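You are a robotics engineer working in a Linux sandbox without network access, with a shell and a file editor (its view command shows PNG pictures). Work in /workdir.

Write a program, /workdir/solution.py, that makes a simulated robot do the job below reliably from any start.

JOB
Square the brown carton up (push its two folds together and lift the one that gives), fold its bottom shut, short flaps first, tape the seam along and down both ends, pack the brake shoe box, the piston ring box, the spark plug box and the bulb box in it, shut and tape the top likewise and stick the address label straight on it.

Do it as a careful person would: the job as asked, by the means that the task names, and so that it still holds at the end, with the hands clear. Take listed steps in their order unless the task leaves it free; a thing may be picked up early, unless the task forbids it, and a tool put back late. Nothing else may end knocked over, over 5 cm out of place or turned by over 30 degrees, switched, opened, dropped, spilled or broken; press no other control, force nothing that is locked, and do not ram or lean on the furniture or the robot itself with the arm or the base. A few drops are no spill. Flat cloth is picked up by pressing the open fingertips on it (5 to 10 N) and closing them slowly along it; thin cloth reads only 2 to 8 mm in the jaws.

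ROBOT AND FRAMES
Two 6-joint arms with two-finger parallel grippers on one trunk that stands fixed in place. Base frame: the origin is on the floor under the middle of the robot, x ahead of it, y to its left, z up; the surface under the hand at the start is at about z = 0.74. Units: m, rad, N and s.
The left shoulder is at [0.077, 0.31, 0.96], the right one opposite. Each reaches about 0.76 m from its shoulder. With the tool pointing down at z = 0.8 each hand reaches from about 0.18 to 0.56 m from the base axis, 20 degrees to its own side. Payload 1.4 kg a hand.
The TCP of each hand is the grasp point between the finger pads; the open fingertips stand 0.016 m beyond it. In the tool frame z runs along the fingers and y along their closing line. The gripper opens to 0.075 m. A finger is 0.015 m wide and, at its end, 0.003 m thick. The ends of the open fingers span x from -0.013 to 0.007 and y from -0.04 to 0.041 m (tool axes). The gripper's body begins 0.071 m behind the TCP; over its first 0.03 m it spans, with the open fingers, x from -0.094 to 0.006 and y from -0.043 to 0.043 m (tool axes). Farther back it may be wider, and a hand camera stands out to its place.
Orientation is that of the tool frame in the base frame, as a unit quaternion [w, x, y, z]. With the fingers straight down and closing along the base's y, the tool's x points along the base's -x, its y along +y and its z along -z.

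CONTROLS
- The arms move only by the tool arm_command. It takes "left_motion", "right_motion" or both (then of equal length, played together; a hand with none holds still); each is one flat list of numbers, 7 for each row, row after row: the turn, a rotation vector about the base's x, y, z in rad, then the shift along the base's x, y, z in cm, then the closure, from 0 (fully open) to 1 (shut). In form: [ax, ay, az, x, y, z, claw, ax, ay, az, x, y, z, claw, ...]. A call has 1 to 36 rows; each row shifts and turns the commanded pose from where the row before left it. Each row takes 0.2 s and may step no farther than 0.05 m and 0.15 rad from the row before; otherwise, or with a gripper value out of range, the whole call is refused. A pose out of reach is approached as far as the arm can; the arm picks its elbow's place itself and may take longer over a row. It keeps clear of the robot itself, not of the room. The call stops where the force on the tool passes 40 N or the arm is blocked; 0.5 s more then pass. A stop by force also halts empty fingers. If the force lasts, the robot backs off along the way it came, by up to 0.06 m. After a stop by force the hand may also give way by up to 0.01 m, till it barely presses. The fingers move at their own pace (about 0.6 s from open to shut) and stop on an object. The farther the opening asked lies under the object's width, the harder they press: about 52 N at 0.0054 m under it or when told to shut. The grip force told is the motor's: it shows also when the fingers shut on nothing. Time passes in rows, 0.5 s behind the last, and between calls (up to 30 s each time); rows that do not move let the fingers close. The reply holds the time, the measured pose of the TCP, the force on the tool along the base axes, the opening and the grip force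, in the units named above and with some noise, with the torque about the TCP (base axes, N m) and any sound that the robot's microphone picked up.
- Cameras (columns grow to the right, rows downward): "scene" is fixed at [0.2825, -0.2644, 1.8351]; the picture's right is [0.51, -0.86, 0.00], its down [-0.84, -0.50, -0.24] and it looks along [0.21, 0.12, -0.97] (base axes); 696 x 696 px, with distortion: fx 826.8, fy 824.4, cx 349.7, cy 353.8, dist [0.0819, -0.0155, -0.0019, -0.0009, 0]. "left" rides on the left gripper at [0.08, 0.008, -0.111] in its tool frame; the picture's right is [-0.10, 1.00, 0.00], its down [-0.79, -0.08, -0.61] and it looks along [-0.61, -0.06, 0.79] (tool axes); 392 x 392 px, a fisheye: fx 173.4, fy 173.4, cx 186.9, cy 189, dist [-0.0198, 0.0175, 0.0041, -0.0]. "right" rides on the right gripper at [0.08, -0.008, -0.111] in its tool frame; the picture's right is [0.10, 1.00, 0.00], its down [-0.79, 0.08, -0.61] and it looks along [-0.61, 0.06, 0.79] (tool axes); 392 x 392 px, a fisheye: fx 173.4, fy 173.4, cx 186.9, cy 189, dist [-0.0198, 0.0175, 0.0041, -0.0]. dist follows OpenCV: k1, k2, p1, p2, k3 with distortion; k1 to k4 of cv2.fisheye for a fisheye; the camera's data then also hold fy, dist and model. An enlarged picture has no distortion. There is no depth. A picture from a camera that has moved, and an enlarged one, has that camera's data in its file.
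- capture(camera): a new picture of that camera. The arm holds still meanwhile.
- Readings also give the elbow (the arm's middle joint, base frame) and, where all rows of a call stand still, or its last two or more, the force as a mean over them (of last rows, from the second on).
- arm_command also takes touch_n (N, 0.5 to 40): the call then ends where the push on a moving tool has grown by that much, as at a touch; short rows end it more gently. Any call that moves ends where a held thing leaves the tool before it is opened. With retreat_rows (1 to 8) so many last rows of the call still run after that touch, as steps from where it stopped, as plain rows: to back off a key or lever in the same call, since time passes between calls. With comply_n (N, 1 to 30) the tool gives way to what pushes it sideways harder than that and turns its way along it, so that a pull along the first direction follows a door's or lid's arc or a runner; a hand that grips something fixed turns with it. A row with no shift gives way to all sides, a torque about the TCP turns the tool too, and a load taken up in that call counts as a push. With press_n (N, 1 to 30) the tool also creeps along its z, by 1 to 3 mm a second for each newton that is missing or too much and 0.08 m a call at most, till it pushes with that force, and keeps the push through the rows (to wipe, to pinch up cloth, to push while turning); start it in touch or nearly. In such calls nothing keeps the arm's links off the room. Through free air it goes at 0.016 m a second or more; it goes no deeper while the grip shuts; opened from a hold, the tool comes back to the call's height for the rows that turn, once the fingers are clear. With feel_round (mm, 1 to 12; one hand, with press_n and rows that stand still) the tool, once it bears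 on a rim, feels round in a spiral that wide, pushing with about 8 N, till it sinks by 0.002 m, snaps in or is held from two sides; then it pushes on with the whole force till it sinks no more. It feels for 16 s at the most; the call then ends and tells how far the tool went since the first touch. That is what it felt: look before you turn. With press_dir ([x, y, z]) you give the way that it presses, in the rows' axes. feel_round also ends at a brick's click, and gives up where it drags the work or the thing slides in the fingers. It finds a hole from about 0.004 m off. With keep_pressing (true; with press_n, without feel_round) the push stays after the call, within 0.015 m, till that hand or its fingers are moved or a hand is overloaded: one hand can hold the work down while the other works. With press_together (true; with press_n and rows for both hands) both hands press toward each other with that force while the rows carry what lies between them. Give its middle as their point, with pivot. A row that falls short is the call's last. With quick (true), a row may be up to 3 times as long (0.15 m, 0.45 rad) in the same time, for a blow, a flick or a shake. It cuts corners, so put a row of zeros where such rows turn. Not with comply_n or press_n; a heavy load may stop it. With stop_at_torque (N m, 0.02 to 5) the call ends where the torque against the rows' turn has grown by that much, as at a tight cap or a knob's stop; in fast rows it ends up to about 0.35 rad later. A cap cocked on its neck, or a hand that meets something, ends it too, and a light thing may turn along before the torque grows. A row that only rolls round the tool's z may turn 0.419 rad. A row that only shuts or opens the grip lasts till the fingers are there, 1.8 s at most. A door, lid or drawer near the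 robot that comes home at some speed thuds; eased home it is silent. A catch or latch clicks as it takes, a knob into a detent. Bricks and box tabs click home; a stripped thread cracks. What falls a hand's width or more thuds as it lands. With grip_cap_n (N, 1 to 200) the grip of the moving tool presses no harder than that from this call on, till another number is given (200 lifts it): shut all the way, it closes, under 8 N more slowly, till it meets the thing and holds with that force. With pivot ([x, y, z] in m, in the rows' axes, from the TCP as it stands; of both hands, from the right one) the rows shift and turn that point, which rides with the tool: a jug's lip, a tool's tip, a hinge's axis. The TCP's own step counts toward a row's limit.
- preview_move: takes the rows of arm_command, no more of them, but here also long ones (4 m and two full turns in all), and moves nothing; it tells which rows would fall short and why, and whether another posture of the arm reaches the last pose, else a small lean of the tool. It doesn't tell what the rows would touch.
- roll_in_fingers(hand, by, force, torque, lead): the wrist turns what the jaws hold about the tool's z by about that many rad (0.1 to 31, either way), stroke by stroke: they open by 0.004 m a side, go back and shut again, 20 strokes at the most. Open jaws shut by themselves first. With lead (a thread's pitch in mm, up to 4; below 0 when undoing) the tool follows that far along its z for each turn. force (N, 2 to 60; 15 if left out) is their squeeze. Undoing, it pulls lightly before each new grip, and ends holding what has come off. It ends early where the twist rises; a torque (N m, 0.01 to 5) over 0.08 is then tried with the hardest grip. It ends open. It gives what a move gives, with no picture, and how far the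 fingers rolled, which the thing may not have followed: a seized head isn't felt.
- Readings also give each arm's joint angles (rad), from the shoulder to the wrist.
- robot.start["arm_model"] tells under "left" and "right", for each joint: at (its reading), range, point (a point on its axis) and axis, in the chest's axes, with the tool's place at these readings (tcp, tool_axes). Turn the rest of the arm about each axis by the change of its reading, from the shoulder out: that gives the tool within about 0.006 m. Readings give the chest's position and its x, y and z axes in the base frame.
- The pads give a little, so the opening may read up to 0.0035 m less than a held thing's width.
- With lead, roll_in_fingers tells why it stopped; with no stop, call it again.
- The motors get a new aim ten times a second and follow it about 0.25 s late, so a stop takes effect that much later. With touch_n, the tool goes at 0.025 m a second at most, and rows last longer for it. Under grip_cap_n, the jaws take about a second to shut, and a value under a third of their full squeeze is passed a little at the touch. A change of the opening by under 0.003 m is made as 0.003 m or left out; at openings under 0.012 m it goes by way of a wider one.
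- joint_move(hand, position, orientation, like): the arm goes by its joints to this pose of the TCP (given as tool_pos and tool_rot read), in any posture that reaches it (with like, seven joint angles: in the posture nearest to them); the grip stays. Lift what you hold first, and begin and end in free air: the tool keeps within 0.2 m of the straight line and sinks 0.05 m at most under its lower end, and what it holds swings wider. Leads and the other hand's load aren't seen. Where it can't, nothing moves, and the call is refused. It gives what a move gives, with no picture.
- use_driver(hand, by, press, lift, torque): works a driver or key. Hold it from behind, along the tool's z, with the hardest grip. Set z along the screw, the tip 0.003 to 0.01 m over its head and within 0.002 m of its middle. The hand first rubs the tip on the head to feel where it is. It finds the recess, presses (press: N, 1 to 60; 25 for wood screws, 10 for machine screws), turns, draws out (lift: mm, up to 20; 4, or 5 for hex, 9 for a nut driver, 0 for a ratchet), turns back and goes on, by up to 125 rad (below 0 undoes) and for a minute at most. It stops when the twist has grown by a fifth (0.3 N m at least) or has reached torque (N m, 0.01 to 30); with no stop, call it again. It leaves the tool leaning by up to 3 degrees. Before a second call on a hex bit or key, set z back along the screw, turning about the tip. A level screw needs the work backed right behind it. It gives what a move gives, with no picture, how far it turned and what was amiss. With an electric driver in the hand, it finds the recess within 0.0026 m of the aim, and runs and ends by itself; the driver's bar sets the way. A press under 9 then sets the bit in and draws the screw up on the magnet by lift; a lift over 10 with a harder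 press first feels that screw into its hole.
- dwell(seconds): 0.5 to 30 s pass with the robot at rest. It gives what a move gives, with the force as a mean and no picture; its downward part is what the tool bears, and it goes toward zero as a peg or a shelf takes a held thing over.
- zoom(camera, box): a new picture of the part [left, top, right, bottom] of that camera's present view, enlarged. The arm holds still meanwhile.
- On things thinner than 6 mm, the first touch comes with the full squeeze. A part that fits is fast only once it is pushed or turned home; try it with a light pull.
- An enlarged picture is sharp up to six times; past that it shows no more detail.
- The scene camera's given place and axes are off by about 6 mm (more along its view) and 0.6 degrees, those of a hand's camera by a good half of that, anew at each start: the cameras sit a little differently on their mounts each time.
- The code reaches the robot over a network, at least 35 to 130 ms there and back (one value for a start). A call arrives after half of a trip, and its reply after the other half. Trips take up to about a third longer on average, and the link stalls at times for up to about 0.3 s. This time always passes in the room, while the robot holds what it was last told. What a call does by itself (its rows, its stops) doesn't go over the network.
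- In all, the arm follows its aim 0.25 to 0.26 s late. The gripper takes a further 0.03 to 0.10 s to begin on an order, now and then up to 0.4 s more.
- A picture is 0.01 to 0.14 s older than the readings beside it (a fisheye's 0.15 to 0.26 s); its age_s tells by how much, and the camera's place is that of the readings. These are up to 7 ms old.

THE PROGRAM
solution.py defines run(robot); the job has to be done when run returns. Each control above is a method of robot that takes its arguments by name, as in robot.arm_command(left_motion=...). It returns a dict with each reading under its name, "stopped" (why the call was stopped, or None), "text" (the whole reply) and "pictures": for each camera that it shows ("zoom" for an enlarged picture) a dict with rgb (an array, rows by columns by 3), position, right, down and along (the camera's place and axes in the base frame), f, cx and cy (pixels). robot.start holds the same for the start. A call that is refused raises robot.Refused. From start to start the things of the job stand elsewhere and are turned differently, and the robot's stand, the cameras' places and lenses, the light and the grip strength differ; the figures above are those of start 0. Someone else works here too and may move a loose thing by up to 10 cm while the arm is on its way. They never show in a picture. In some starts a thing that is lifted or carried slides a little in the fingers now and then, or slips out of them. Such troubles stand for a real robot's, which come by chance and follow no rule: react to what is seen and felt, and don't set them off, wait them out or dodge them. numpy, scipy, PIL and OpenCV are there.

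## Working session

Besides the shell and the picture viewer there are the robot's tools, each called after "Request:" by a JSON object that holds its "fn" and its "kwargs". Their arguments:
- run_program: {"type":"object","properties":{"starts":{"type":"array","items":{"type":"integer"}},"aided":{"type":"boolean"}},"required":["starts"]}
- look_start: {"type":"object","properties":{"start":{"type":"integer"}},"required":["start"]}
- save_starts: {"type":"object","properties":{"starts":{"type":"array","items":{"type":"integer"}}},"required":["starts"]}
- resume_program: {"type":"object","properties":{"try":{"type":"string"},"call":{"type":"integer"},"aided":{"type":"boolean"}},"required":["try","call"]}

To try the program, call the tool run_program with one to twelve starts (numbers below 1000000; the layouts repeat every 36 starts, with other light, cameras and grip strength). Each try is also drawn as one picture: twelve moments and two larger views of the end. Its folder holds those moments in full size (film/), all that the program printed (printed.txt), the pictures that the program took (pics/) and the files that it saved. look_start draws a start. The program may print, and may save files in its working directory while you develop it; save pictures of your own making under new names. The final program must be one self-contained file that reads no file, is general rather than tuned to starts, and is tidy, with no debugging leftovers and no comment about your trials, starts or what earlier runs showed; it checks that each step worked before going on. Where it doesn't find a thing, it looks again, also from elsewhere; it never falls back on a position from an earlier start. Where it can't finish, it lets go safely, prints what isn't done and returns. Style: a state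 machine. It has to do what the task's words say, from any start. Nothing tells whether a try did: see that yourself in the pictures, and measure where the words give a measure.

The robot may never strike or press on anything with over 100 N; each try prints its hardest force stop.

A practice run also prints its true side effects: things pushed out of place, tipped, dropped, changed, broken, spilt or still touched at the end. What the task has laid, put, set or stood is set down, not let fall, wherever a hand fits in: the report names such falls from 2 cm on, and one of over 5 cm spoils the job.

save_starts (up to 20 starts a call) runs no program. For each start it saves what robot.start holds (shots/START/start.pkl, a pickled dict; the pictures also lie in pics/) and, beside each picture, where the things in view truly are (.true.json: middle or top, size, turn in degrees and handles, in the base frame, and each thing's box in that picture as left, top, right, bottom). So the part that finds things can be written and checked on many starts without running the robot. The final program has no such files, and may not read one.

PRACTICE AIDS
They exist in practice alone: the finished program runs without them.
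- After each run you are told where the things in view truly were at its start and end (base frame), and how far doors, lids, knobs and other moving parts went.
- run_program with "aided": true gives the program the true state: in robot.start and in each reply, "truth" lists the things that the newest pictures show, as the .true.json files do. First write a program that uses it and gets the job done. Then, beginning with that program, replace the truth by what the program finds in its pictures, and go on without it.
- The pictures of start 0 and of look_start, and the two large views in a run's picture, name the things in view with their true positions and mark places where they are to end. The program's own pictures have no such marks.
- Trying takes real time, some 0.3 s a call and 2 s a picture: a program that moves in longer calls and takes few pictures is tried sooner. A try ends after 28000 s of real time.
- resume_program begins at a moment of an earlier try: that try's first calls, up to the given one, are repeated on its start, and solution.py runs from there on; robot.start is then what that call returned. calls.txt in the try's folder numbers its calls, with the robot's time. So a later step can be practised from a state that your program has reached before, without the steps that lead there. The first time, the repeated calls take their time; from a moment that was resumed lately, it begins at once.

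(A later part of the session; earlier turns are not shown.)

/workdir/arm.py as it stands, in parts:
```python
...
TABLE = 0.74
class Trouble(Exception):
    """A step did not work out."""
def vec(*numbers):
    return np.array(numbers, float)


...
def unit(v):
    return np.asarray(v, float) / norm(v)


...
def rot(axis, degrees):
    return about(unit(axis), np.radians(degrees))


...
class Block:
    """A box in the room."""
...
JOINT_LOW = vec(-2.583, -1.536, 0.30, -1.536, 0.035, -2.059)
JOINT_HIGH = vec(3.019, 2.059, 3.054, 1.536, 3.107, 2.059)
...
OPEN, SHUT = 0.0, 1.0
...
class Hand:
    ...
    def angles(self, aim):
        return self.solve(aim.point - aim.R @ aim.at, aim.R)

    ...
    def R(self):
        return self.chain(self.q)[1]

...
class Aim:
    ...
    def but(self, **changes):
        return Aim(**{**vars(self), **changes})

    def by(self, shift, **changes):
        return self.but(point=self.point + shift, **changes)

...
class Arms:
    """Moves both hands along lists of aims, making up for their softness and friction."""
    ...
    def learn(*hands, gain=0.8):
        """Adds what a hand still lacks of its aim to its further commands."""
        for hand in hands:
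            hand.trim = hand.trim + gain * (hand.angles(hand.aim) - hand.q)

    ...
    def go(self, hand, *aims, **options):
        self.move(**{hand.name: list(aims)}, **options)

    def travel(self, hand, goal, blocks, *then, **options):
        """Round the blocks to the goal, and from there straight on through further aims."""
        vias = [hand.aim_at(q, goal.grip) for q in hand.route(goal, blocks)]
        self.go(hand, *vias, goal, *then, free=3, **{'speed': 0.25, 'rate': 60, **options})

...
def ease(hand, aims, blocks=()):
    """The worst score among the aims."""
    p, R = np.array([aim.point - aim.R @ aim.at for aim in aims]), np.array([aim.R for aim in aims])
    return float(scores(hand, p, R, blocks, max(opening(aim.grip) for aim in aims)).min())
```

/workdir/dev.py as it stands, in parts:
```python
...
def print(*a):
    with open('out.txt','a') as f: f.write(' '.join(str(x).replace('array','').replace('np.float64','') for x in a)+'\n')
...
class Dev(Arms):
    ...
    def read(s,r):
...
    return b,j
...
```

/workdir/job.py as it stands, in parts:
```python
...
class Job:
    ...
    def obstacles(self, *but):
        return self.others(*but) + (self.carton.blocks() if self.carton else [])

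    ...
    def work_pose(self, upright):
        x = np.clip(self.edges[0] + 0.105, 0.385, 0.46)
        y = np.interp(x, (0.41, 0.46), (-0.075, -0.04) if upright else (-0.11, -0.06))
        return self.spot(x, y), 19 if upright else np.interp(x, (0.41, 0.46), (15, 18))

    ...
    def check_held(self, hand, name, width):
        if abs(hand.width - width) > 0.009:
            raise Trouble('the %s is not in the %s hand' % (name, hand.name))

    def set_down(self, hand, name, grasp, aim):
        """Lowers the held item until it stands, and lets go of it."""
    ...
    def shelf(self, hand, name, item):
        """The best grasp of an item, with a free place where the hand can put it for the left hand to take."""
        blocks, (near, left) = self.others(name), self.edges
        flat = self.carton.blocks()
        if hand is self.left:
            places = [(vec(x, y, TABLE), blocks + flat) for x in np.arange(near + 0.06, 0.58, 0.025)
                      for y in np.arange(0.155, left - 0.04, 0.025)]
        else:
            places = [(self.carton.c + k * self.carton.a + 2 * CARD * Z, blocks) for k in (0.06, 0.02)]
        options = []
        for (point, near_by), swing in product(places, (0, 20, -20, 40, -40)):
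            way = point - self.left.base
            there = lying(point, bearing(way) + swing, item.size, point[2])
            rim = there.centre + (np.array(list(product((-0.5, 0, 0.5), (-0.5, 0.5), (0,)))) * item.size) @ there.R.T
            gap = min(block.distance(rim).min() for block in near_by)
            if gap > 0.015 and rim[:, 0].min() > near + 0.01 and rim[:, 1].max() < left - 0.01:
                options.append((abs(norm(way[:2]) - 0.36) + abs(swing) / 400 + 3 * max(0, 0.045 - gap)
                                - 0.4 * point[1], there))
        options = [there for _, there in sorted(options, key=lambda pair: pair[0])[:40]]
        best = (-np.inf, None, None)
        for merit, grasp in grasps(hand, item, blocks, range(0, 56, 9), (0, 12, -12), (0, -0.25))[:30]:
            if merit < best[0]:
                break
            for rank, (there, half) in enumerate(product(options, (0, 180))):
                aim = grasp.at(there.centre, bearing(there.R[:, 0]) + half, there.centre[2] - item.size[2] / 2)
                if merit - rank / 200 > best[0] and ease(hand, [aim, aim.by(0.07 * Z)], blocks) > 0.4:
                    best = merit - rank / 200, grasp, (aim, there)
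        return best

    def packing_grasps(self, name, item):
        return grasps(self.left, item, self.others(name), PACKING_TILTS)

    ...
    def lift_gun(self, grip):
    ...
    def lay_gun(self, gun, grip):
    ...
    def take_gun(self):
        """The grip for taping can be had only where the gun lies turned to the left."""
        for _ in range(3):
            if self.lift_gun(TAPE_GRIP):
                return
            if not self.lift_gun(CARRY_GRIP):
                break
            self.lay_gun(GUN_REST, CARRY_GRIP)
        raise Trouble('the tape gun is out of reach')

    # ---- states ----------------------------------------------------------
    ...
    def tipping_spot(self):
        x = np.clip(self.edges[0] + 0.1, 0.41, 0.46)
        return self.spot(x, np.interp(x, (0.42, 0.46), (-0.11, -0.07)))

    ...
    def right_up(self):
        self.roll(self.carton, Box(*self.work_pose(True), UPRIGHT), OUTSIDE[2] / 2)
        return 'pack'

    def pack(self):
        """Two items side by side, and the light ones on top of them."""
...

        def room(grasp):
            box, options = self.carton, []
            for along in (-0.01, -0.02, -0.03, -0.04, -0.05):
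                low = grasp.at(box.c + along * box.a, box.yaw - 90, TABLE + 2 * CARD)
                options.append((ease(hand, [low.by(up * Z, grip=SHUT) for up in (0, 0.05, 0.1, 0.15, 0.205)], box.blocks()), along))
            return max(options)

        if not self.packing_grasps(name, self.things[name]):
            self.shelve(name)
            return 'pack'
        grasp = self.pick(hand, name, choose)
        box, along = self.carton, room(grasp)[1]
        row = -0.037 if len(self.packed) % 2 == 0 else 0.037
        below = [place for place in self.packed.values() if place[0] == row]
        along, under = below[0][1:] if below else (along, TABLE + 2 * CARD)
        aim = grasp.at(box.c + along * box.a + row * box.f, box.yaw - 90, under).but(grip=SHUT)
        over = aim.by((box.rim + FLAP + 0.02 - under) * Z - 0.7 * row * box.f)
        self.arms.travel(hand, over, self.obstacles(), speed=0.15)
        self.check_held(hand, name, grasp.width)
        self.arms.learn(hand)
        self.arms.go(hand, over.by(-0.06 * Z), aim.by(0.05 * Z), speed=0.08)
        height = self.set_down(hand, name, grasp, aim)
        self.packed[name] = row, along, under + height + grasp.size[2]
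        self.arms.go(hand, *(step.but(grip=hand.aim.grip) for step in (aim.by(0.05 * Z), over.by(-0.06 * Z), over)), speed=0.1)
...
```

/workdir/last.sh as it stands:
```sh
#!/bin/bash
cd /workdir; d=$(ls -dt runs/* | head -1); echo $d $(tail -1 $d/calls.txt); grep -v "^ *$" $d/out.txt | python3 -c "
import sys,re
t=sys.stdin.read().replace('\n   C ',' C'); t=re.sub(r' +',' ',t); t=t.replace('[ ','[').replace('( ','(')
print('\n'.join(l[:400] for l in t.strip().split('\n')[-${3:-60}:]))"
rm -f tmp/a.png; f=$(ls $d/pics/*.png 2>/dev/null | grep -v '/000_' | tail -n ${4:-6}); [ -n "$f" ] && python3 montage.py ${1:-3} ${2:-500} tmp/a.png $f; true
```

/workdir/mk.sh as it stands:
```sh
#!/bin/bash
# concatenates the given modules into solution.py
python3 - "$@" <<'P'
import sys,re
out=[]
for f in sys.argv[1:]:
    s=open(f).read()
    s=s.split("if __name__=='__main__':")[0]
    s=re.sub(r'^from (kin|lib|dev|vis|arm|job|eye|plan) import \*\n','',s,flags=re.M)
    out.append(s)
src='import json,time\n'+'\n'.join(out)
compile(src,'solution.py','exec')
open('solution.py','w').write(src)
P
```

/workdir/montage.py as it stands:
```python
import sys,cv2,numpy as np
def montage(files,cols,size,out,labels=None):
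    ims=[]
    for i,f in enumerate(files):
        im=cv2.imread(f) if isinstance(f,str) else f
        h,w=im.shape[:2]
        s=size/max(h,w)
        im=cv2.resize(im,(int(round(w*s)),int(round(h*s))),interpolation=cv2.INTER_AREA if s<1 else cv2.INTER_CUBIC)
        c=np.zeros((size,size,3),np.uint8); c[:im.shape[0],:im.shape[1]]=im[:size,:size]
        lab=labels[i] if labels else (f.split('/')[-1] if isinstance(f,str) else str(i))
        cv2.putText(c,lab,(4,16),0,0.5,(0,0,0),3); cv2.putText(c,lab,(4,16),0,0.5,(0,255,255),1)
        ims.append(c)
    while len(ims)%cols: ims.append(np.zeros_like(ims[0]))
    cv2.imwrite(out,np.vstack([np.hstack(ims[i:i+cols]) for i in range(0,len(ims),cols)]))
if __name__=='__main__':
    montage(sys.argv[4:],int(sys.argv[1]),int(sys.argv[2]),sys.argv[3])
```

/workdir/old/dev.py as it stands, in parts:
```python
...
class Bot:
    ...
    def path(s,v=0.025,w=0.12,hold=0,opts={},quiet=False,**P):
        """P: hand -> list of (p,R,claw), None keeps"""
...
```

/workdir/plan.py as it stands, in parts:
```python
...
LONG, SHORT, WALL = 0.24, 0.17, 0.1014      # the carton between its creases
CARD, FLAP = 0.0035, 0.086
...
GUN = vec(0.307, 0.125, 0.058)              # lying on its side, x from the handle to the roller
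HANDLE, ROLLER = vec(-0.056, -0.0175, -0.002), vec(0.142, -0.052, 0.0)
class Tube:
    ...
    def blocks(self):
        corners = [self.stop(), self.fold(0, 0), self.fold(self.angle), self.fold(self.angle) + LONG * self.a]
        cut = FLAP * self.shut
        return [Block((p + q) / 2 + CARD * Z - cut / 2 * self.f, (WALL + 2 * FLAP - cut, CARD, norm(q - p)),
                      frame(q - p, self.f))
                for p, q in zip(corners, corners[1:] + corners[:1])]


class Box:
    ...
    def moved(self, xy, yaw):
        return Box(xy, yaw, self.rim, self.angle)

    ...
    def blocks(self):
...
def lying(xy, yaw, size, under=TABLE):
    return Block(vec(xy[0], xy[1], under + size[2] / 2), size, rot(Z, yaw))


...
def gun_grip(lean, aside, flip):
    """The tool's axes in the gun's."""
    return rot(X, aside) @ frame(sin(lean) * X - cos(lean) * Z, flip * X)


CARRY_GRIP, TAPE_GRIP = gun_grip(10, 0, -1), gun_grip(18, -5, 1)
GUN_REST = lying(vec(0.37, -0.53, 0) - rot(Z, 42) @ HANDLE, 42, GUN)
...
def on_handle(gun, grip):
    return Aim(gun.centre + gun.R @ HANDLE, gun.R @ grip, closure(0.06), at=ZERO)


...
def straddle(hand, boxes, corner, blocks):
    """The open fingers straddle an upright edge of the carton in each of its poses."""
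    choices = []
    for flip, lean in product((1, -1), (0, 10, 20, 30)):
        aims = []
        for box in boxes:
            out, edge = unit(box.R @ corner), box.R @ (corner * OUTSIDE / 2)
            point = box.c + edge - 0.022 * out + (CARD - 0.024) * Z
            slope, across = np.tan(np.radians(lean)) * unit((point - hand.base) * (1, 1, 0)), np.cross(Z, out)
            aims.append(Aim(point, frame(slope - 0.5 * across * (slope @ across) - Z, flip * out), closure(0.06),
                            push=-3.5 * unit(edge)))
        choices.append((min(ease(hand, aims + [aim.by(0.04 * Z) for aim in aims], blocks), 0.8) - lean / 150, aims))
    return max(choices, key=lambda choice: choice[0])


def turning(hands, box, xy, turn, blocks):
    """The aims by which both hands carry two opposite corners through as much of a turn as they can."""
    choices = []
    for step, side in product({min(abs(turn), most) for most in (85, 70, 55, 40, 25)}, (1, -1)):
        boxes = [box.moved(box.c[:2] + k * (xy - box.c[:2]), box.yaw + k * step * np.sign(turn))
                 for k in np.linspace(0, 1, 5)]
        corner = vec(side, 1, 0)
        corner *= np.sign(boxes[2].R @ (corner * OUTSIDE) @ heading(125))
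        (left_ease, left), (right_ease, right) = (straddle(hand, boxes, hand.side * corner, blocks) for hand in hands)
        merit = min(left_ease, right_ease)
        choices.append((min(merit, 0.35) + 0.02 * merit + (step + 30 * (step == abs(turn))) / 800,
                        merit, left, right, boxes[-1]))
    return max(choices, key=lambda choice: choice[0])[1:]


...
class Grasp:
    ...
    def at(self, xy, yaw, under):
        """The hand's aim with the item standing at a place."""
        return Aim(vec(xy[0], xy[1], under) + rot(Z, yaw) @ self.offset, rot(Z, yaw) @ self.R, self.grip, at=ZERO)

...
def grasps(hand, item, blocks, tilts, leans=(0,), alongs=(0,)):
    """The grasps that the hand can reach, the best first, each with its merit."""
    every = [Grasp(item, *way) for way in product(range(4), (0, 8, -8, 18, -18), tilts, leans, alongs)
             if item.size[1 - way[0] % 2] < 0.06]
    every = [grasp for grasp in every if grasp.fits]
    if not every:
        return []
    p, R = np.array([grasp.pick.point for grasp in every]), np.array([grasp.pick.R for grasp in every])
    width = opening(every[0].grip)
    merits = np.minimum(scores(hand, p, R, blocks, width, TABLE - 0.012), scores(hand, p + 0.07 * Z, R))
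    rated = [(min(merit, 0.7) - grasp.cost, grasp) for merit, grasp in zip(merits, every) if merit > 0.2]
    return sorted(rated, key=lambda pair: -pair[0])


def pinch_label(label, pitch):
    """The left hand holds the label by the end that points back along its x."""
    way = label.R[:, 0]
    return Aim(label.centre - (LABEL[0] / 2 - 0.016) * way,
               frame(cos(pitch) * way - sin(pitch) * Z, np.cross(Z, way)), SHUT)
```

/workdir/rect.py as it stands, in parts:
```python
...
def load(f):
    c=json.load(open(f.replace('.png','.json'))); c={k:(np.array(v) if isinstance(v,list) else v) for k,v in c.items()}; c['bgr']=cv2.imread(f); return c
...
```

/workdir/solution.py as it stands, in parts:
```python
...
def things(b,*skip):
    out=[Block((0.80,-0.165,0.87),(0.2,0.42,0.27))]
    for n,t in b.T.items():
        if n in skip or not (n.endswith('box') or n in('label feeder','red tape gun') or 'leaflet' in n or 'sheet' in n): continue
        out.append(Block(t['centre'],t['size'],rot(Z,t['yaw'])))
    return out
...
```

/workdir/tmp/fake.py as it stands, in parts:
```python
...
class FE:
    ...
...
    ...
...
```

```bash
            if ov.max()>0.03: print('  #%d !limit'%(s.n+1),h.name,np.round(np.degrees(np.maximum(ov,0))))
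        try: super().play(commands,**o)
        finally:
            s.log()
            if not s.quiet: s.show(*commands)
    def F(s,h): return np.array(s.last[h.name+'_force'])
    def show(s,*hs):
        print('#%d'%s.n,*['%s%s e%s F%s%s'%(h.name[0],mm(h.point(h.aim.at)),mm(h.point(h.aim.at)-h.aim.point),np.round(s.F(h)).astype(int),' w%.1f'%(h.width*1000) if 0.0005<h.width<0.074 else '') for h in hs],s.watch(s) if s.watch else '')
    def snap(s,cam='scene'):
        p=s.read(s.robot.capture(camera=cam))['pictures'][cam]
        if cam=='scene': s.cam=p
        s.log(); return p
    def wait(s,t): s.read(s.robot.dwell(seconds=t)); s.log()
    def look(s,P,half=0.2,cam='scene'):
        if cam=='scene':
            if s.cam is None: s.snap()
            c=s.cam
        else:
            h=getattr(s,cam); R=h.R; sg=h.side
            c=dict(position=h.point(vec(.08,.008*sg,-.111)),right=R@[-.1*sg,1,0],down=R@[-.79,-.08*sg,-.61],along=R@[-.61,-.06*sg,.79],f=173.4,cx=190,cy=190,model='fisheye',dist=[0,0,0,0])
        u,v=project(c,P)[0]; W=696 if cam=='scene' else 392
        a=min(W/2,half*c['f']/norm(np.array(P)-c['position'])); u=np.clip(u,a,W-a); v=np.clip(v,a,W-a)
        r=s.read(s.robot.zoom(camera=cam,box=[int(u-a),int(v-a),int(u+a),int(v+a)]))['pictures']['zoom']; s.log(); return r
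def cpose(b):
    """middle of the front wall, carton axes (u,t,n), opening angle"""
    th=[b.T[n]['now'] if n!='back wall' else 180-b.T[n]['now'] for n in ('left wall','right wall','back wall') if n in b.seen] or [b.T['left wall']['now']]
    t=th[0]; e=vec(cos(t),0,sin(t)); m=vec(-sin(t),0,cos(t)); A=vec(-.12,0,.00175); B=A+.24*X
    M={'brown carton':('centre',0*X),'left wall':('centre',A+.085*e+.00175*m),'right wall':('centre',B+.085*e-.00175*m),'back wall':('centre',A+.17*e+.12*X+.00175*Z)}
    for s,nm in ((-1,'bottom'),(1,'top')):
        M['front %s flap'%nm]=('pivot',s*.0507*Y); M['back %s flap'%nm]=('pivot',M['back wall'][1]+s*.0507*Y)
        for k in ('left','right'): M['%s %s flap'%(k,nm)]=('pivot',M[k+' wall'][1]+s*.0468*Y)
    ns=[n for n in M if n in b.seen]
    if len(ns)<3: ns=[n for n in M if n in b.T]
    P=np.array([M[n][1] for n in ns]); Q=np.array([b.T[n][M[n][0]] for n in ns])
    R=Rotation.align_vectors(Q-Q.mean(0),P-P.mean(0))[0].as_matrix()
    return Q.mean(0)-R@P.mean(0),R,t
def cmid(b):
    O,R,t=cpose(b); return O+R@vec(.085*cos(t),0,.00175+.085*sin(t)),R
def cs(b):
    O,R,t=cpose(b); return ' '.join(['C',str(mm(cmid(b)[0])),'y%.0f p%.0f'%(bearing(R[:,0])+90,np.degrees(np.arccos(-R[2,1])))+(' r%.0f'%np.degrees(np.arcsin(R[2,0])) if abs(R[2,0])>0.03 else '')+(' th%.0f'%t if abs(t-89)>3 else ''),' '.join('%s=%d%s'%(''.join(w[0] for w in n.split()[:2]),t['now'],'' if n in b.seen else '?') for n,t in sorted(b.T.items()) if 'flap' in n and abs(t['now'])>2.5 and not (b.job.strokes>0 and 'bottom' in n and t['now']>87))])
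def true_carton(b,guess=None):
    O,R,t=cpose(b); c=cmid(b)[0]
    if abs(R[2,1])<0.7:
        f=R[:,1]*np.sign(R[0,1]); return Tube(O if R[2,2]>0 and t<80 or t>100 else c-(0.085*cos(t)*R[:,0]*np.sign(R[2,2])),bearing(f),t,b.job.strokes>0)
    up='bottom' if R[2,1]<0 else 'top'; n=R[:,2]; want=heading(guess.yaw if guess else 0); sg=np.sign(n@want)
    yaw=bearing(n*sg); yaw=yaw if guess is None else guess.yaw+wrap(yaw-guess.yaw)
    B=Box(c,yaw,UPSIDE_DOWN if up=='bottom' else UPRIGHT)
    lr=('left','right') if R[:,0]@B.a<0 else ('right','left'); nf=('front','back') if sg>0 else ('back','front')
    for k,nm in zip(SIDES,lr+nf): B.angle[k]=b.T['%s %s flap'%(nm,up)]['now']
    return B
def true_block(t): return Block(t['centre'],t['size'],rot(Z,t['yaw']))
def true_label(b):
    t=b.T['address label']; return Block(t['centre'],LABEL,rot(Z,t['yaw']+90))
class Aided:
    def __init__(s,b): s.b=b
    def memory(s): return None
    def keep(s,what,pic,**k):
        b=s.b; pic=dict(pic); pic['rgb']=cv2.imencode('.png',pic['rgb'])[1]
        with open('looks.pkl','ab') as f: Pk(f).dump(dict(what=what,pic=pic,n=b.n,state=b.job.state,strokes=b.job.strokes,T=b.T,seen=b.seen,q=[h.q for h in b.hands],w=[h.width for h in b.hands],carried=[h.carried for h in b.hands],**k))
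    def survey(s):
        b=s.b; c=b.snap(); s.keep('survey',c)
        xs=np.arange(0.19,1.0,0.002); ys=np.arange(-0.6,0.7,0.002); Xg,Yg=np.meshgrid(xs,ys,indexing='ij')
        uv=project(c,np.column_stack([Xg.ravel(),Yg.ravel(),0*Xg.ravel()+0.74])).astype(np.float32)
        im=cv2.GaussianBlur(cv2.remap(c['rgb'],uv[:,0].reshape(Xg.shape),uv[:,1].reshape(Xg.shape),cv2.INTER_LINEAR).astype(float)+1,(0,0),1)
        teal=(im[...,1]/im[...,0]>1.15)&(im[...,1]>im[...,2]*0.9)&(im[...,1]>45)
        ne=xs[np.argmax(teal.sum(1)>40)]; le=ys[len(ys)-1-np.argmax(teal[(xs>ne)&(xs<ne+0.35)].sum(0)[::-1]>30)]
        l=true_label(b); things={n:true_block(b.T[n]) for n in ITEMS}
        things.update(label=l,feeder=lying(l.centre+0.026*l.R[:,0],bearing(l.R[:,0]),FEEDER),leaflet=Block((ne+0.55,l.centre[1]-0.33,0.87),(0.2,0.42,0.27)))
        print('edges %.3f %.3f'%(ne,le),cs(b))
        return (ne,le),things,true_carton(b)
    def items(s,names,things):
        s.keep('items',s.b.snap()); return {n:true_block(s.b.T[n]) for n in names}
    def item_below(s,hand,name,item):
        s.keep('item',s.b.snap(hand.name),name=name,hand=hand.name); return true_block(s.b.T[name])
    def gun(s,guess):
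        s.keep('gun',s.b.snap('right'),guess=guess); g=s.b.T['red tape gun']
        if 'red tape gun' not in s.b.seen: print('  gun not seen')
        return lying(g['centre'],g['yaw'],GUN)
    def carton(s,guess):
        b=s.b; p=b.look(guess.c*(1,1,0)+0.85*Z,0.3); r=true_carton(b,guess); s.keep('carton',p,guess=guess,true=r)
        print(' #%d'%b.n,cs(b),'d',mm(r.c-guess.c)[:2],'%.0f'%(r.yaw-guess.yaw)); return r
    def moved(s,guess):
        b=s.b; p=b.look(guess.c*(1,1,0)+0.85*Z,0.3); r=true_carton(b,guess); s.keep('moved',p,guess=guess,true=r)
        return norm(r.c-guess.c)>0.012 or abs(r.yaw-guess.yaw)>5
    def taped(s,box): return True
def start(robot,eye=None):
    b=Dev(robot); j=b.job=Job(b,(eye or Aided)(b))
    if b.saved: vars(j).update(b.saved)
    if b.eye_saved: vars(j.eye).update(b.eye_saved)
    return b,j
def steps(b,j,until=None,loud=()):
    import traceback
    try:
        while j.state and j.state!=until:
            print('==',j.state,'#%d'%b.n,'t%.0f'%b.clock); b.quiet=j.state not in loud; b.watch=cs; b.log()
            j.state=getattr(j,j.state)()
        b.log(); print('== end',j.state,'#%d'%b.n)
    except Exception: print('#%d'%b.n,traceback.format_exc()[-500:])
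E
cat > tmp/fake.py <<'E'
import sys; sys.path.insert(0,'/workdir')
from job import *
import pickle,time,traceback,copy
LAY=pickle.load(open('/workdir/tmp/lay.pkl','rb'))
class Rb:
    def __init__(s,i): s.start=pickle.load(open('/workdir/shots/%d/start.pkl'%i,'rb'))
class FA(Arms):
    def play(s,commands,**o):
        s.n+=1
        for h,c in commands.items():
            q=np.array([x[0] for x in c]); ov=np.maximum(JOINT_LOW-q,q-JOINT_HIGH).max(0); s.rows+=len(c)/len(commands)
            if ov.max()>0.03: s.notes.append('%s:%s lim%s'%(s.job.state,h.name[0],[(k+1,int(np.degrees(v))) for k,v in enumerate(ov) if v>0.03]))
            h.q=h.angles(h.aim); h.width=max(opening(h.aim.grip),0.003)
class FE:
    def __init__(s,T): s.T=T
    def survey(s):
        T=s.T; ne,le,_=T['edge']; ne=max(ne,0.2); t=T['address label']; l=Block(t['centre'],LABEL,rot(Z,t['yaw']+90)); k=T['brown carton']
        things={n:Block(T[n]['centre'],T[n]['size'],rot(Z,T[n]['yaw'])) for n in ITEMS}
        things.update(label=l,feeder=lying(l.centre+0.026*l.R[:,0],bearing(l.R[:,0]),FEEDER),leaflet=Block((ne+0.55,l.centre[1]-0.33,0.87),(0.2,0.42,0.27)))
        s.g=lying((ne+0.22,k['centre'][1]-0.44),12,GUN)
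        return (ne,le),things,Tube(k['centre'],k['yaw']+90,2)
    def items(s,n,t): return {}
    def item_below(s,h,n,i): return i
    def gun(s,g): return g or s.g
    def carton(s,g): return g
    def moved(s,g): return False
    def taped(s,b): return True
Job.check_held=lambda *a:None
old=Job.shelve
def sh(s,n): s.arms.notes.append('mv '+n[:5]); old(s,n)
Job.shelve=sh
for i in map(int,sys.argv[1:]):
    T=LAY[i]
    if 'brown carton' not in T or any(n not in T for n in ITEMS) or i==21: print(i,'skip'); continue
    A=FA(Rb(i)); A.n=0; A.rows=0; A.notes=[]; j=A.job=Job(A,FE(T)); t=time.time()
    try:
        while j.state: j.state=getattr(j,j.state)()
    except Trouble as e: A.notes.append('TROUBLE %s %s %s'%(j.state,e,[f.lineno for f in traceback.extract_tb(e.__traceback__) if 'job' in f.filename]))
    print(i,'calls',A.n,'t%.0f'%(A.rows*0.2+A.n*0.6),'cpu%.0f'%(time.time()-t),*dict.fromkeys(A.notes) if 0 else A.notes,sep=' | ',flush=True)
E
export OMP_NUM_THREADS=1; python3 tmp/fake.py 0 1 7
```

```text
0 | calls | 87 | t174 | cpu7 | mv spark | mv bulb  | square:r lim[(3, 4)] | square:r lim[(3, 4)] | square:r lim[(3, 4)] | TROUBLE tape the tape gun is out of reach [393, 211]
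1 | calls | 28 | t48 | cpu3 | mv brake | mv pisto | mv spark | TROUBLE clear the spark plug box is out of reach [230, 159, 75, 155]
7 | calls | 87 | t175 | cpu6 | mv spark | mv pisto | TROUBLE tape the tape gun is out of reach [393, 211]
```

```bash
cd /workdir; ls; cat > tmp/t.py <<'E'
import sys; sys.path.insert(0,'/workdir')
from plan import *
import pickle,itertools
class Rb: start=pickle.load(open('shots/0/start.pkl','rb'))
A=Arms(Rb); L,R=A.hands
for xy in ((0.37,-0.53),(0.36,-0.58),(0.40,-0.56)):
  for yaw in (36,42,48,54):
    g=lying(vec(*xy,0)-rot(Z,yaw)@HANDLE,yaw,GUN)
    print(xy,yaw,*[(np.round(np.degrees(np.minimum(R.angles(a)-JOINT_LOW,JOINT_HIGH-R.angles(a)))).astype(int),'%.2f'%ease(R,[a,a.by(0.06*Z)])) for a in (on_handle(g,TAPE_GRIP),on_handle(g,CARRY_GRIP))])
for c in ((0.384,-0.696,10),(0.536,-0.63,12),(0.586,-0.535,12),(0.51,-0.52,8),(0.54,-0.7,3),(0.54,-0.7,25)):
    g=lying(c,c[2],GUN); print(c,['%.2f'%ease(R,[on_handle(g,gun_grip(l,0,-1)),on_handle(g,gun_grip(l,0,-1)).by(0.06*Z)]) for l in (0,10,20,30)])
E
python3 tmp/t.py; grep -h "tape gun" runs/0*/out.txt | cut -c1-110 | sort -u | head
```

```text
arm.py
dev.py
exp.py
job.py
kin.py
last.sh
mk.sh
montage.py
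old
pics
plan.py
plot.py
rect.py
runs
s1.py
shots
solution.py
start0
stiff.py
tmp
(0.37, -0.53) 36 (array([98, 81, 60, 66, 70, 24]), '1.06') (array([113,  79,  73,  53,  79,  48]), '1.10')
(0.37, -0.53) 42 (array([97, 79, 64, 62, 70, 31]), '1.08') (array([114,  79,  73,  52,  78,  42]), '1.10')
(0.37, -0.53) 48 (array([97, 77, 68, 58, 69, 37]), '1.09') (array([114,  79,  73,  51,  78,  36]), '1.09')
(0.37, -0.53) 54 (array([97, 75, 72, 54, 69, 43]), '1.10') (array([114,  79,  73,  49,  78,  30]), '1.07')
(0.36, -0.58) 36 (array([92, 75, 71, 58, 70, 30]), '1.08') (array([107,  75,  77,  48,  78,  41]), '1.09')
(0.36, -0.58) 42 (array([92, 73, 75, 54, 69, 37]), '1.09') (array([107,  75,  77,  47,  78,  35]), '1.09')
(0.36, -0.58) 48 (array([92, 71, 78, 50, 69, 43]), '1.10') (array([107,  75,  77,  46,  78,  29]), '1.07')
(0.36, -0.58) 54 (array([92, 69, 74, 46, 69, 49]), '1.09') (array([107,  75,  77,  45,  78,  23]), '1.06')
(0.4, -0.56) 36 (array([98, 75, 73, 60, 70, 24]), '1.06') (array([112,  71,  71,  46,  79,  47]), '1.09')
(0.4, -0.56) 42 (array([98, 73, 77, 56, 70, 30]), '1.08') (array([112,  71,  71,  45,  78,  41]), '1.09')
(0.4, -0.56) 48 (array([98, 70, 76, 51, 69, 36]), '1.09') (array([113,  71,  71,  44,  78,  35]), '1.08')
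(0.4, -0.56) 54 (array([98, 68, 72, 47, 69, 43]), '1.09') (array([113,  72,  71,  43,  78,  29]), '1.07')
(0.384, -0.696, 10) ['0.34', '1.01', '1.07', '1.09']
(0.536, -0.63, 12) ['-0.18', '-0.18', '-0.18', '1.07']
(0.586, -0.535, 12) ['-0.18', '-0.18', '1.05', '1.10']
(0.51, -0.52, 8) ['0.88', '1.08', '1.10', '1.10']
(0.54, -0.7, 3) ['-0.18', '-0.18', '-0.18', '-0.18']
(0.54, -0.7, 25) ['-0.18', '-0.18', '-0.18', '-0.18']
   gun [0.369, -0.305, 0.929] 4.0 89 [0.781, 1.078] [[0.287, -0.311, 0.978]] {} ['red tape gun']
   gun [0.377, -0.305, 0.896] 5.0 89 [0.748, 1.044] [[0.295, -0.313, 0.944]] {} ['red tape gun']
   gun [0.404, -0.307, 0.896] 4.0 89 [0.748, 1.044] [[0.322, -0.313, 0.943]] {} ['red tape gun']
   gun [0.408, -0.328, 0.865] 0.0 82 [0.738, 0.992] [[0.317, -0.331, 0.891]] {} ['red tape gun']
   gun [0.431, -0.307, 0.896] 4.0 89 [0.748, 1.044] [[0.349, -0.313, 0.944]] {} ['red tape gun']
   gun [0.433, -0.325, 0.865] 1.0 83 [0.737, 0.993] [[0.342, -0.329, 0.892]] {} ['red tape gun']
   gun [0.457, -0.306, 0.896] 4.0 89 [0.748, 1.043] [[0.374, -0.312, 0.943]] {} ['red tape gun']
   gun [0.457, -0.32, 0.866] 2.0 84 [0.737, 0.996] [[0.366, -0.325, 0.895]] {} ['red tape gun']
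   gun [0.457, -0.529, 0.851] 10.0 5 [0.807, 0.894] [[0.368, -0.562, 0.859]] {} ['red tape gun']
   gun [0.48, -0.314, 0.867] 3.0 86 [0.736, 0.997] [[0.39, -0.32, 0.897]] {} ['red tape gun']
```

```bash
cd /workdir; python3 - <<'E'
s=open('plan.py').read()
s=s.replace("CARRY_GRIP, TAPE_GRIP = gun_grip(10, 0, -1), gun_grip(18, -5, 1)","TAPE_GRIP = gun_grip(18, -5, 1)\nCARRY_GRIPS = [gun_grip(lean, aside, -1) for lean, aside in ((10, 0), (20, 0), (30, 0), (30, -10), (40, -10))]")
open('plan.py','w').write(s)
s=open('job.py').read()
s=s.replace('''            if not self.lift_gun(CARRY_GRIP):
                break
            self.lay_gun(GUN_REST, CARRY_GRIP)
        raise Trouble('the tape gun is out of reach')
''','''            self.carry_gun(GUN_REST)
        raise Trouble('the tape gun cannot be taken for taping')

    def carry_gun(self, there):
        def merit(grip):
            aims = [on_handle(gun, grip).by(up * Z) for gun in (self.things['gun'], there) for up in (0, 0.06)]
            return min(ease(self.right, aims), 0.7)

        grip = max(CARRY_GRIPS, key=merit)
        if not self.lift_gun(grip):
            raise Trouble('the tape gun is out of reach')
        self.lay_gun(there, grip)
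''')
open('job.py','w').write(s)
E
export OMP_NUM_THREADS=1; (python3 tmp/fake.py $(seq 0 17) > tmp/f1.txt 2>&1 &  python3 tmp/fake.py $(seq 18 35) > tmp/f2.txt 2>&1; wait); cat tmp/f1.txt tmp/f2.txt | sed 's/calls | //' | awk -F' \\| ' '{o="";delete s; for(i=1;i<=NF;i++) if(!($i in s) || $i ~ /^mv/){s[$i]=1;o=o $i "|"}; print o}' | cut -c1-330
```

```text
0|337|t722|cpu32|mv spark|mv bulb |square:r lim[(3, 4)]|turn:r lim[(3, 4)]|pack:l lim[(3, 4), (4, 4)]|pack:l lim[(3, 5)]|pack:l lim[(3, 4)]|pack:l lim[(3, 4), (4, 3)]|pack:l lim[(3, 4), (4, 5)]|pack:l lim[(3, 4), (4, 2)]|
1|28|t48|cpu3|mv brake|mv pisto|mv spark|TROUBLE clear the spark plug box is out of reach [238, 159, 75, 155]|
2|349|t743|cpu31|mv bulb |mv pisto|mv spark|turn:r lim[(3, 4)]|pack:l lim[(3, 4), (4, 4)]|pack:l lim[(3, 5)]|pack:l lim[(3, 4)]|pack:l lim[(3, 4), (4, 3)]|pack:l lim[(3, 4), (4, 5)]|pack:l lim[(3, 4), (4, 2)]|
3 skip|
4|349|t743|cpu27|mv brake|mv spark|mv bulb |mv bulb |turn:r lim[(3, 4)]|pack:l lim[(3, 4)]|
5|337|t722|cpu30|mv brake|mv spark|mv bulb |turn:r lim[(3, 4)]|pack:l lim[(3, 4)]|pack:l lim[(3, 4), (4, 6)]|pack:l lim[(3, 4), (4, 2)]|
6|361|t766|cpu29|mv spark|mv brake|mv pisto|mv bulb |square:r lim[(3, 4)]|turn:r lim[(3, 4)]|pack:l lim[(3, 4)]|pack:l lim[(3, 4), (4, 6)]|pack:l lim[(3, 4), (4, 2)]|
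7|128|t262|cpu11|mv spark|mv pisto|TROUBLE turn the corners of the carton are out of reach [457, 440, 48, 437]|
8|337|t722|cpu30|mv brake|mv bulb |mv spark|turn:r lim[(3, 4)]|pack:l lim[(3, 4)]|pack:l lim[(3, 4), (4, 6)]|pack:l lim[(3, 4), (4, 2)]|
9|337|t721|cpu31|mv pisto|mv spark|turn:r lim[(3, 4)]|pack:l lim[(3, 4)]|pack:l lim[(3, 4), (4, 6)]|pack:l lim[(3, 4), (4, 2)]|
10|349|t741|cpu26|mv brake|mv bulb |mv spark|mv spark|turn:r lim[(3, 4)]|pack:l lim[(3, 4)]|pack:l lim[(3, 4), (4, 6)]|pack:l lim[(3, 4), (4, 2)]|
11|337|t721|cpu29|mv brake|mv bulb |turn:r lim[(3, 4)]|pack:l lim[(3, 4)]|pack:l lim[(3, 4), (4, 6)]|pack:l lim[(3, 4), (4, 2)]|
12|349|t743|cpu31|mv brake|mv bulb |mv spark|turn:r lim[(3, 4)]|pack:l lim[(3, 4), (4, 4)]|pack:l lim[(3, 5)]|pack:l lim[(3, 4)]|pack:l lim[(3, 4), (4, 3)]|pack:l lim[(3, 4), (4, 5)]|pack:l lim[(3, 4), (4, 2)]|
13|361|t766|cpu30|mv brake|mv spark|mv pisto|mv bulb |mv bulb |turn:r lim[(3, 4)]|pack:l lim[(3, 4)]|pack:l lim[(3, 4), (4, 6)]|pack:l lim[(3, 4), (4, 2)]|
14|337|t725|cpu32|mv brake|mv pisto|square:r lim[(3, 4)]|turn:r lim[(3, 4)]|pack:l lim[(3, 4), (4, 4)]|pack:l lim[(3, 5)]|pack:l lim[(3, 4)]|pack:l lim[(3, 4), (4, 3)]|
15|28|t47|cpu3|mv bulb |mv brake|mv spark|TROUBLE clear the spark plug box is out of reach [238, 159, 75, 155]|
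16|337|t724|cpu33|mv brake|mv bulb |mv spark|turn:r lim[(3, 4)]|pack:l lim[(3, 4)]|pack:l lim[(3, 4), (4, 6)]|pack:l lim[(3, 4), (4, 2)]|
17|325|t702|cpu27|mv brake|mv spark|turn:r lim[(3, 4)]|pack:l lim[(3, 4)]|pack:l lim[(3, 4), (4, 6)]|pack:l lim[(3, 4), (4, 2)]|
18|337|t724|cpu25|mv spark|mv bulb |square:r lim[(3, 4)]|pack:l lim[(3, 4), (4, 4)]|pack:l lim[(3, 5)]|pack:l lim[(3, 4)]|pack:l lim[(3, 4), (4, 3)]|pack:l lim[(3, 4), (4, 5)]|pack:l lim[(3, 4), (4, 2)]|
19|349|t744|cpu31|mv brake|mv spark|mv bulb |turn:r lim[(3, 4)]|pack:l lim[(3, 4), (4, 4)]|pack:l lim[(3, 5)]|pack:l lim[(3, 4)]|pack:l lim[(3, 4), (4, 3)]|
20|337|t723|cpu35|mv brake|mv bulb |turn:r lim[(3, 4)]|pack:l lim[(3, 4)]|pack:l lim[(3, 4), (4, 6)]|pack:l lim[(3, 4), (4, 2)]|
21 skip|
22 skip|
23|349|t748|cpu30|mv bulb |mv brake|mv pisto|mv spark|pack:l lim[(3, 4), (4, 3)]|pack:l lim[(3, 5)]|pack:l lim[(3, 4)]|pack:l lim[(3, 4), (4, 4)]|
24|337|t724|cpu27|mv spark|mv bulb |turn:r lim[(3, 4)]|pack:l lim[(3, 4), (4, 4)]|pack:l lim[(3, 5)]|pack:l lim[(3, 4)]|pack:l lim[(3, 4), (4, 3)]|
25|325|t703|cpu26|mv brake|mv spark|turn:r lim[(3, 4)]|pack:l lim[(3, 4)]|pack:l lim[(3, 4), (4, 6)]|pack:l lim[(3, 4), (4, 2)]|
26|349|t743|cpu27|mv spark|mv pisto|mv bulb |mv brake|square:r lim[(3, 4)]|turn:r lim[(3, 4)]|pack:l lim[(3, 4)]|pack:l lim[(3, 4), (4, 6)]|pack:l lim[(3, 4), (4, 2)]|
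27|361|t766|cpu31|mv brake|mv bulb |mv spark|mv spark|turn:r lim[(3, 4)]|pack:l lim[(3, 4), (4, 4)]|pack:l lim[(3, 5)]|pack:l lim[(3, 4)]|pack:l lim[(3, 4), (4, 3)]|turn:r lim[(3, 2)]|
28|337|t719|cpu28|mv brake|mv bulb |mv spark|turn:r lim[(3, 4)]|pack:l lim[(3, 4)]|pack:l lim[(3, 4), (4, 6)]|pack:l lim[(3, 4), (4, 2)]|
29|361|t769|cpu27|mv brake|mv bulb |mv spark|mv pisto|mv pisto|square:r lim[(3, 4)]|turn:r lim[(3, 4)]|pack:l lim[(3, 4), (4, 4)]|pack:l lim[(3, 5)]|pack:l lim[(3, 4)]|pack:l lim[(3, 4), (4, 3)]|
30|337|t722|cpu25|mv brake|mv spark|mv bulb |turn:r lim[(3, 4)]|pack:l lim[(3, 4)]|pack:l lim[(3, 4), (4, 6)]|pack:l lim[(3, 4), (4, 2)]|
31|337|t720|cpu31|mv brake|mv spark|turn:r lim[(3, 4)]|pack:l lim[(3, 4)]|pack:l lim[(3, 4), (4, 6)]|pack:l lim[(3, 4), (4, 2)]|
32|337|t722|cpu28|mv brake|mv spark|mv bulb |turn:r lim[(3, 4)]|pack:l lim[(3, 4)]|pack:l lim[(3, 4), (4, 6)]|pack:l lim[(3, 4), (4, 2)]|
33|361|t767|cpu33|mv brake|mv pisto|mv spark|mv bulb |mv bulb |turn:r lim[(3, 4)]|pack:l lim[(3, 4), (4, 4)]|pack:l lim[(3, 5)]|pack:l lim[(3, 4)]|pack:l lim[(3, 4), (4, 3)]|
34|337|t721|cpu31|mv bulb |mv pisto|turn:r lim[(3, 4)]|pack:l lim[(3, 4), (4, 5)]|pack:l lim[(3, 5)]|pack:l lim[(3, 4)]|pack:l lim[(3, 4), (4, 6)]|pack:l lim[(3, 4), (4, 2)]|
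35|361|t765|cpu28|mv brake|mv pisto|mv spark|mv bulb |mv bulb |pack:l lim[(3, 4), (4, 4)]|pack:l lim[(3, 5)]|pack:l lim[(3, 4)]|
```

```bash
cd /workdir; python3 - <<'E'
s=open('plan.py').read()
s=s.replace('''        choices.append((min(ease(hand, aims + [aim.by(0.04 * Z) for aim in aims], blocks), 0.8) - lean / 150, aims))
''','''        merit = min(ease(hand, [aims[i], aims[i].by(0.04 * Z - 0.02 * unit(aims[i].push))], blocks + [
            Block(boxes[i].c - 0.06 * Z, (SHORT - 0.03, LONG - 0.03, 0.1), boxes[i].R)]) for i in (0, -1))
        choices.append((min(merit, ease(hand, aims), 0.8) - lean / 150, aims))
''')
s=s.replace('''        boxes = [box.moved(box.c[:2] + k * (xy - box.c[:2]), box.yaw + k * step * np.sign(turn))
''','''        there = xy if step == abs(turn) else vec(xy[0], min(xy[1], -0.11))
        boxes = [box.moved(box.c[:2] + k * (there - box.c[:2]), box.yaw + k * step * np.sign(turn))
''')
s=s.replace('''def pinch_label(''','''def entry(grasp, box, along, row, under):
    """The way of a held item from above the flaps down into the carton."""
    low = grasp.at(box.c + along * box.a + row * box.f, box.yaw - 90, under).but(grip=SHUT)
    top = box.rim + FLAP - under
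    return [low.by(up * Z - inward * row * box.f, R=rot(box.f, -raised) @ low.R)
            for up, inward, raised in ((top + 0.04, 0.7, 22), (top - 0.03, 0.7, 8), (top - 0.09, 0.6, 0), (0.045, 0, 0), (0, 0, 0))]


def pinch_label(''')
open('plan.py','w').write(s)
s=open('job.py').read()
s=s.replace("0.385, 0.46)","0.385, 0.45)").replace("(0.41, 0.46)","(0.41, 0.45)").replace("0.41, 0.46)","0.41, 0.45)").replace("(0.42, 0.46), (-0.11, -0.07)","(0.42, 0.45), (-0.11, -0.09)")
i=s.index("            box, options = self.carton, []"); j=s.index("        if not self.packing_grasps(name")
s=s[:i]+'''            return max((ease(hand, entry(grasp, self.carton, along, 0, TABLE + 2 * CARD), self.carton.blocks()), along)
                       for along in (-0.01, -0.02, -0.03, -0.04, -0.05))

'''+s[j:]
i=s.index("        aim = grasp.at(box.c + along"); j=s.index("        return 'pack'\n\n    def label")
s=s[:i]+'''        over, *down, aim = entry(grasp, box, along, row, under)
        print('pack',name,room(grasp),np.degrees(np.arccos(-grasp.R[2,2])))
        self.arms.travel(hand, over, self.obstacles(), speed=0.15)
        self.check_held(hand, name, grasp.width)
        self.arms.learn(hand)
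        self.arms.go(hand, *down, speed=0.08)
        height = self.set_down(hand, name, grasp, aim)
        self.packed[name] = row, along, under + height + grasp.size[2]
        self.arms.go(hand, *(step.but(grip=hand.aim.grip) for step in down[::-1] + [over]), speed=0.1)
'''+s[j:]
open('job.py','w').write(s)
E
export OMP_NUM_THREADS=1; (python3 tmp/fake.py 7 0 > tmp/f1.txt 2>&1 &  python3 tmp/fake.py 23 20 > tmp/f2.txt 2>&1; wait); cat tmp/f1.txt tmp/f2.txt | cut -c1-300; python3 - <<'E'
import pickle
L=pickle.load(open('tmp/lay.pkl','rb'))
for i in (1,15): print([(n[:5],t['centre'][:2],t['yaw']) for n,t in L[i].items() if n.endswith('box') or 'address' in n or n=='brown carton'])
E
```

```text
7 | calls | 128 | t261 | cpu11 | mv spark | mv pisto | TROUBLE turn the corners of the carton are out of reach [457, 440, 48, 437]
pack brake shoe box (0.7936519776612215, -0.03) 19.999999999999993
pack piston ring box (1.0531867950883536, -0.03) 19.999999999999993
pack spark plug box (1.0531867950883536, -0.03) 19.999999999999993
pack bulb box (1.047775804390333, -0.03) 19.999999999999993
0 | calls | 337 | t728 | cpu29 | mv spark | mv bulb  | square:r lim[(3, 4)] | square:r lim[(3, 4)] | square:r lim[(3, 4)]
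pack brake shoe box (0.7017865807044524, -0.03) 19.999999999999993
pack piston ring box (0.7519344952050319, -0.03) 19.999999999999993
pack spark plug box (0.7519344952050319, -0.03) 19.999999999999993
pack bulb box (0.6548964343484629, -0.03) 19.999999999999993
23 | calls | 349 | t755 | cpu28 | mv bulb  | mv brake | mv pisto | mv spark
pack brake shoe box (0.7156334649507072, -0.02) 11.999999999999988
pack piston ring box (0.7805758766999695, -0.02) 11.999999999999988
pack spark plug box (0.7805758766999695, -0.02) 11.999999999999988
pack bulb box (0.6682374723489297, -0.02) 11.999999999999988
20 | calls | 337 | t727 | cpu28 | mv brake | mv bulb  | pack:l lim[(3, 4)] | pack:l lim[(3, 4)]
[('brown', [0.428, -0.247], -89.0), ('brake', [0.381, 0.048], -178.0), ('pisto', [0.532, 0.024], 16.0), ('spark', [0.728, -0.003], -147.0), ('bulb ', [0.392, 0.213], 53.0), ('addre', [0.634, 0.163], -70.0)]
[('brown', [0.285, -0.199], -72.0), ('brake', [0.463, -0.038], -20.0), ('pisto', [0.329, 0.172], -23.0), ('spark', [0.625, -0.027], 113.0), ('bulb ', [0.28, 0.03], 119.0), ('addre', [0.522, 0.143], -66.0)]
```

```bash
cd /workdir; sed -i 's/(0, 8, -8, 18, -18)/(0, 8, -8, 18, -18, 28, -28)/' plan.py; sed -i 's/(0, 12, -12), (0, -0.25))/(0, 12, -12), (0, -0.3))/' job.py; cat > exp.py <<'E'
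def run(robot):
    b,j=start(robot); steps(b,j)
E
./mk.sh arm.py plan.py job.py dev.py exp.py
```

```text
(no output)
```

Request:
{"fn": "run_program", "kwargs": {"starts": [20], "aided": true}}

```text
start 20: the program ran to its end; ended at 85 s after 46 calls; force stops 1, the hardest at 40 N; side effects: spares carton is still touched; spares carton left is still touched; spares carton right is still touched; picture: runs/058_start20/film.png
truly, at the start (base frame, m): brown carton middle [0.45, -0.165, 0.742], turned -90.0 degrees; brake shoe box middle [0.313, 0.063, 0.758], turned -77.0 degrees; brown carton inside top [0.405, -0.165, 0.828], turned -90.0 degrees; piston ring box middle [0.407, 0.212, 0.75], turned 168.0 degrees; spark plug box middle [0.509, 0.239, 0.752], turned 155.0 degrees; bulb box middle [0.638, -0.043, 0.759], turned 2.0 degrees; address label middle [0.635, 0.15, 0.815], turned -90.0 degrees; brown carton front bottom flap middle [0.356, -0.165, 0.742], turned to 0.0 degrees (shut 90.0, open 0.0); brown carton left bottom flap middle [0.36, -0.13, 0.749], turned to 0.0 degrees (shut 90.0, open 0.0); brown carton left wall middle [0.45, -0.13, 0.749], turned to 2.0 degrees (shut 90.0, open 0.0); brown carton back bottom flap middle [0.356, -0.335, 0.752], turned to 0.0 degrees (shut 90.0, open 0.0); brown carton back wall middle [0.45, -0.335, 0.752], turned to 178.0 degrees (shut 90.0, open 0.0); brown carton left top flap middle [0.54, -0.13, 0.749], turned to 0.0 degrees (shut 90.0, open 0.0); brown carton front top flap middle [0.544, -0.165, 0.742], turned to 0.0 degrees (shut 90.0, open 0.0); brown carton back top flap middle [0.544, -0.335, 0.752], turned to 0.0 degrees (shut 90.0, open 0.0); label feeder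 middle [0.661, 0.15, 0.777], turned -90.0 degrees
truly, at the end (base frame, m): brown carton middle [0.438, -0.153, 0.793], turned -90.0 degrees; brake shoe box middle [0.419, 0.357, 0.758], turned 7.0 degrees; brown carton inside top [0.39, -0.12, 0.871], turned -90.0 degrees; piston ring box middle [0.407, 0.212, 0.75], turned 168.0 degrees; spark plug box middle [0.509, 0.239, 0.752], turned 155.0 degrees; bulb box middle [0.328, 0.152, 0.759], turned -32.0 degrees; address label middle [0.635, 0.15, 0.815], turned -90.0 degrees; brown carton right wall middle [0.439, -0.34, 0.878], turned to 2.0 degrees (shut 90.0, open 0.0); brown carton left wall middle [0.438, -0.119, 0.785], turned to 2.0 degrees (shut 90.0, open 0.0); brown carton right bottom flap middle [0.349, -0.342, 0.874], turned to -0.0 degrees (shut 90.0, open 0.0); brown carton back wall middle [0.438, -0.305, 0.87], turned to 178.0 degrees (shut 90.0, open 0.0); brown carton left bottom flap middle [0.348, -0.12, 0.782], turned to -0.5 degrees (shut 90.0, open 0.0); brown carton left top flap middle [0.528, -0.117, 0.789], turned to 0.0 degrees (shut 90.0, open 0.0); brown carton back bottom flap middle [0.344, -0.307, 0.866], turned to 0.0 degrees (shut 90.0, open 0.0); brown carton front bottom flap middle [0.345, -0.155, 0.79], turned to 0.9 degrees (shut 90.0, open 0.0); brown carton back top flap middle [0.532, -0.303, 0.874], turned to 0.0 degrees (shut 90.0, open 0.0)
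truly, parts that move: brown carton front bottom flap turns from 90 (shut) to 0 (open) degrees: 0 at the start, 0 to 0.9 on the way, 0.9 at the end; brown carton left bottom flap turns from 90 (shut) to 0 (open) degrees: 0 at the start, -0.5 to 0 on the way, -0.5 at the end; brown carton left wall turns from 90 (shut) to 0 (open) degrees: 2 at the start, 2 to 2 on the way, 2 at the end; brown carton back bottom flap turns from 90 (shut) to 0 (open) degrees: 0 at the start, 0 to 0 on the way, 0 at the end; brown carton back wall turns from 90 (shut) to 0 (open) degrees: 178 at the start, 178 to 178 on the way, 178 at the end; brown carton left top flap turns from 90 (shut) to 0 (open) degrees: 0 at the start, 0 to 0 on the way, 0 at the end; brown carton front top flap turns from 90 (shut) to 0 (open) degrees: 0 at the start, 0 to 0 on the way, 0 at the end; brown carton back top flap turns from 90 (shut) to 0 (open) degrees: 0 at the start, 0 to 0 on the way, 0 at the end
```

```bash
cd /workdir; ./last.sh 4 400 100 8
```

```text
runs/058_start20 46 84.7 s arm_command
== survey #0 t0
edges 0.268 0.404 C [450 -250 747] y-0 p90 th2 
== clear #5 t7
== square #35 t64
 #36 C [450 -250 747] y-0 p90 th2 d [0 0] -0
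#46 ] * hold for hand, c in commands.items()}, **options)
 ~~~~~~~~~^^^^^^^^^^^^^^^^^^^^^^^^^^^^^^^^^^^^^^^^^^^^^^^^^^^^^^^^^^^^^^^^^^^^^^
 File "solution.py", line 1309, in play
 try: super().play(commands,**o)
 ~~~~~~~~~~~~^^^^^^^^^^^^^^
 File "solution.py", line 366, in play
 raise Trouble('a move was cut short: ' + why[:110])
<run_path>.Trouble: a move was cut short: stopped in row 9 (left hand): the force on the tool passed its limit at 40 N (the readings are from after the
```

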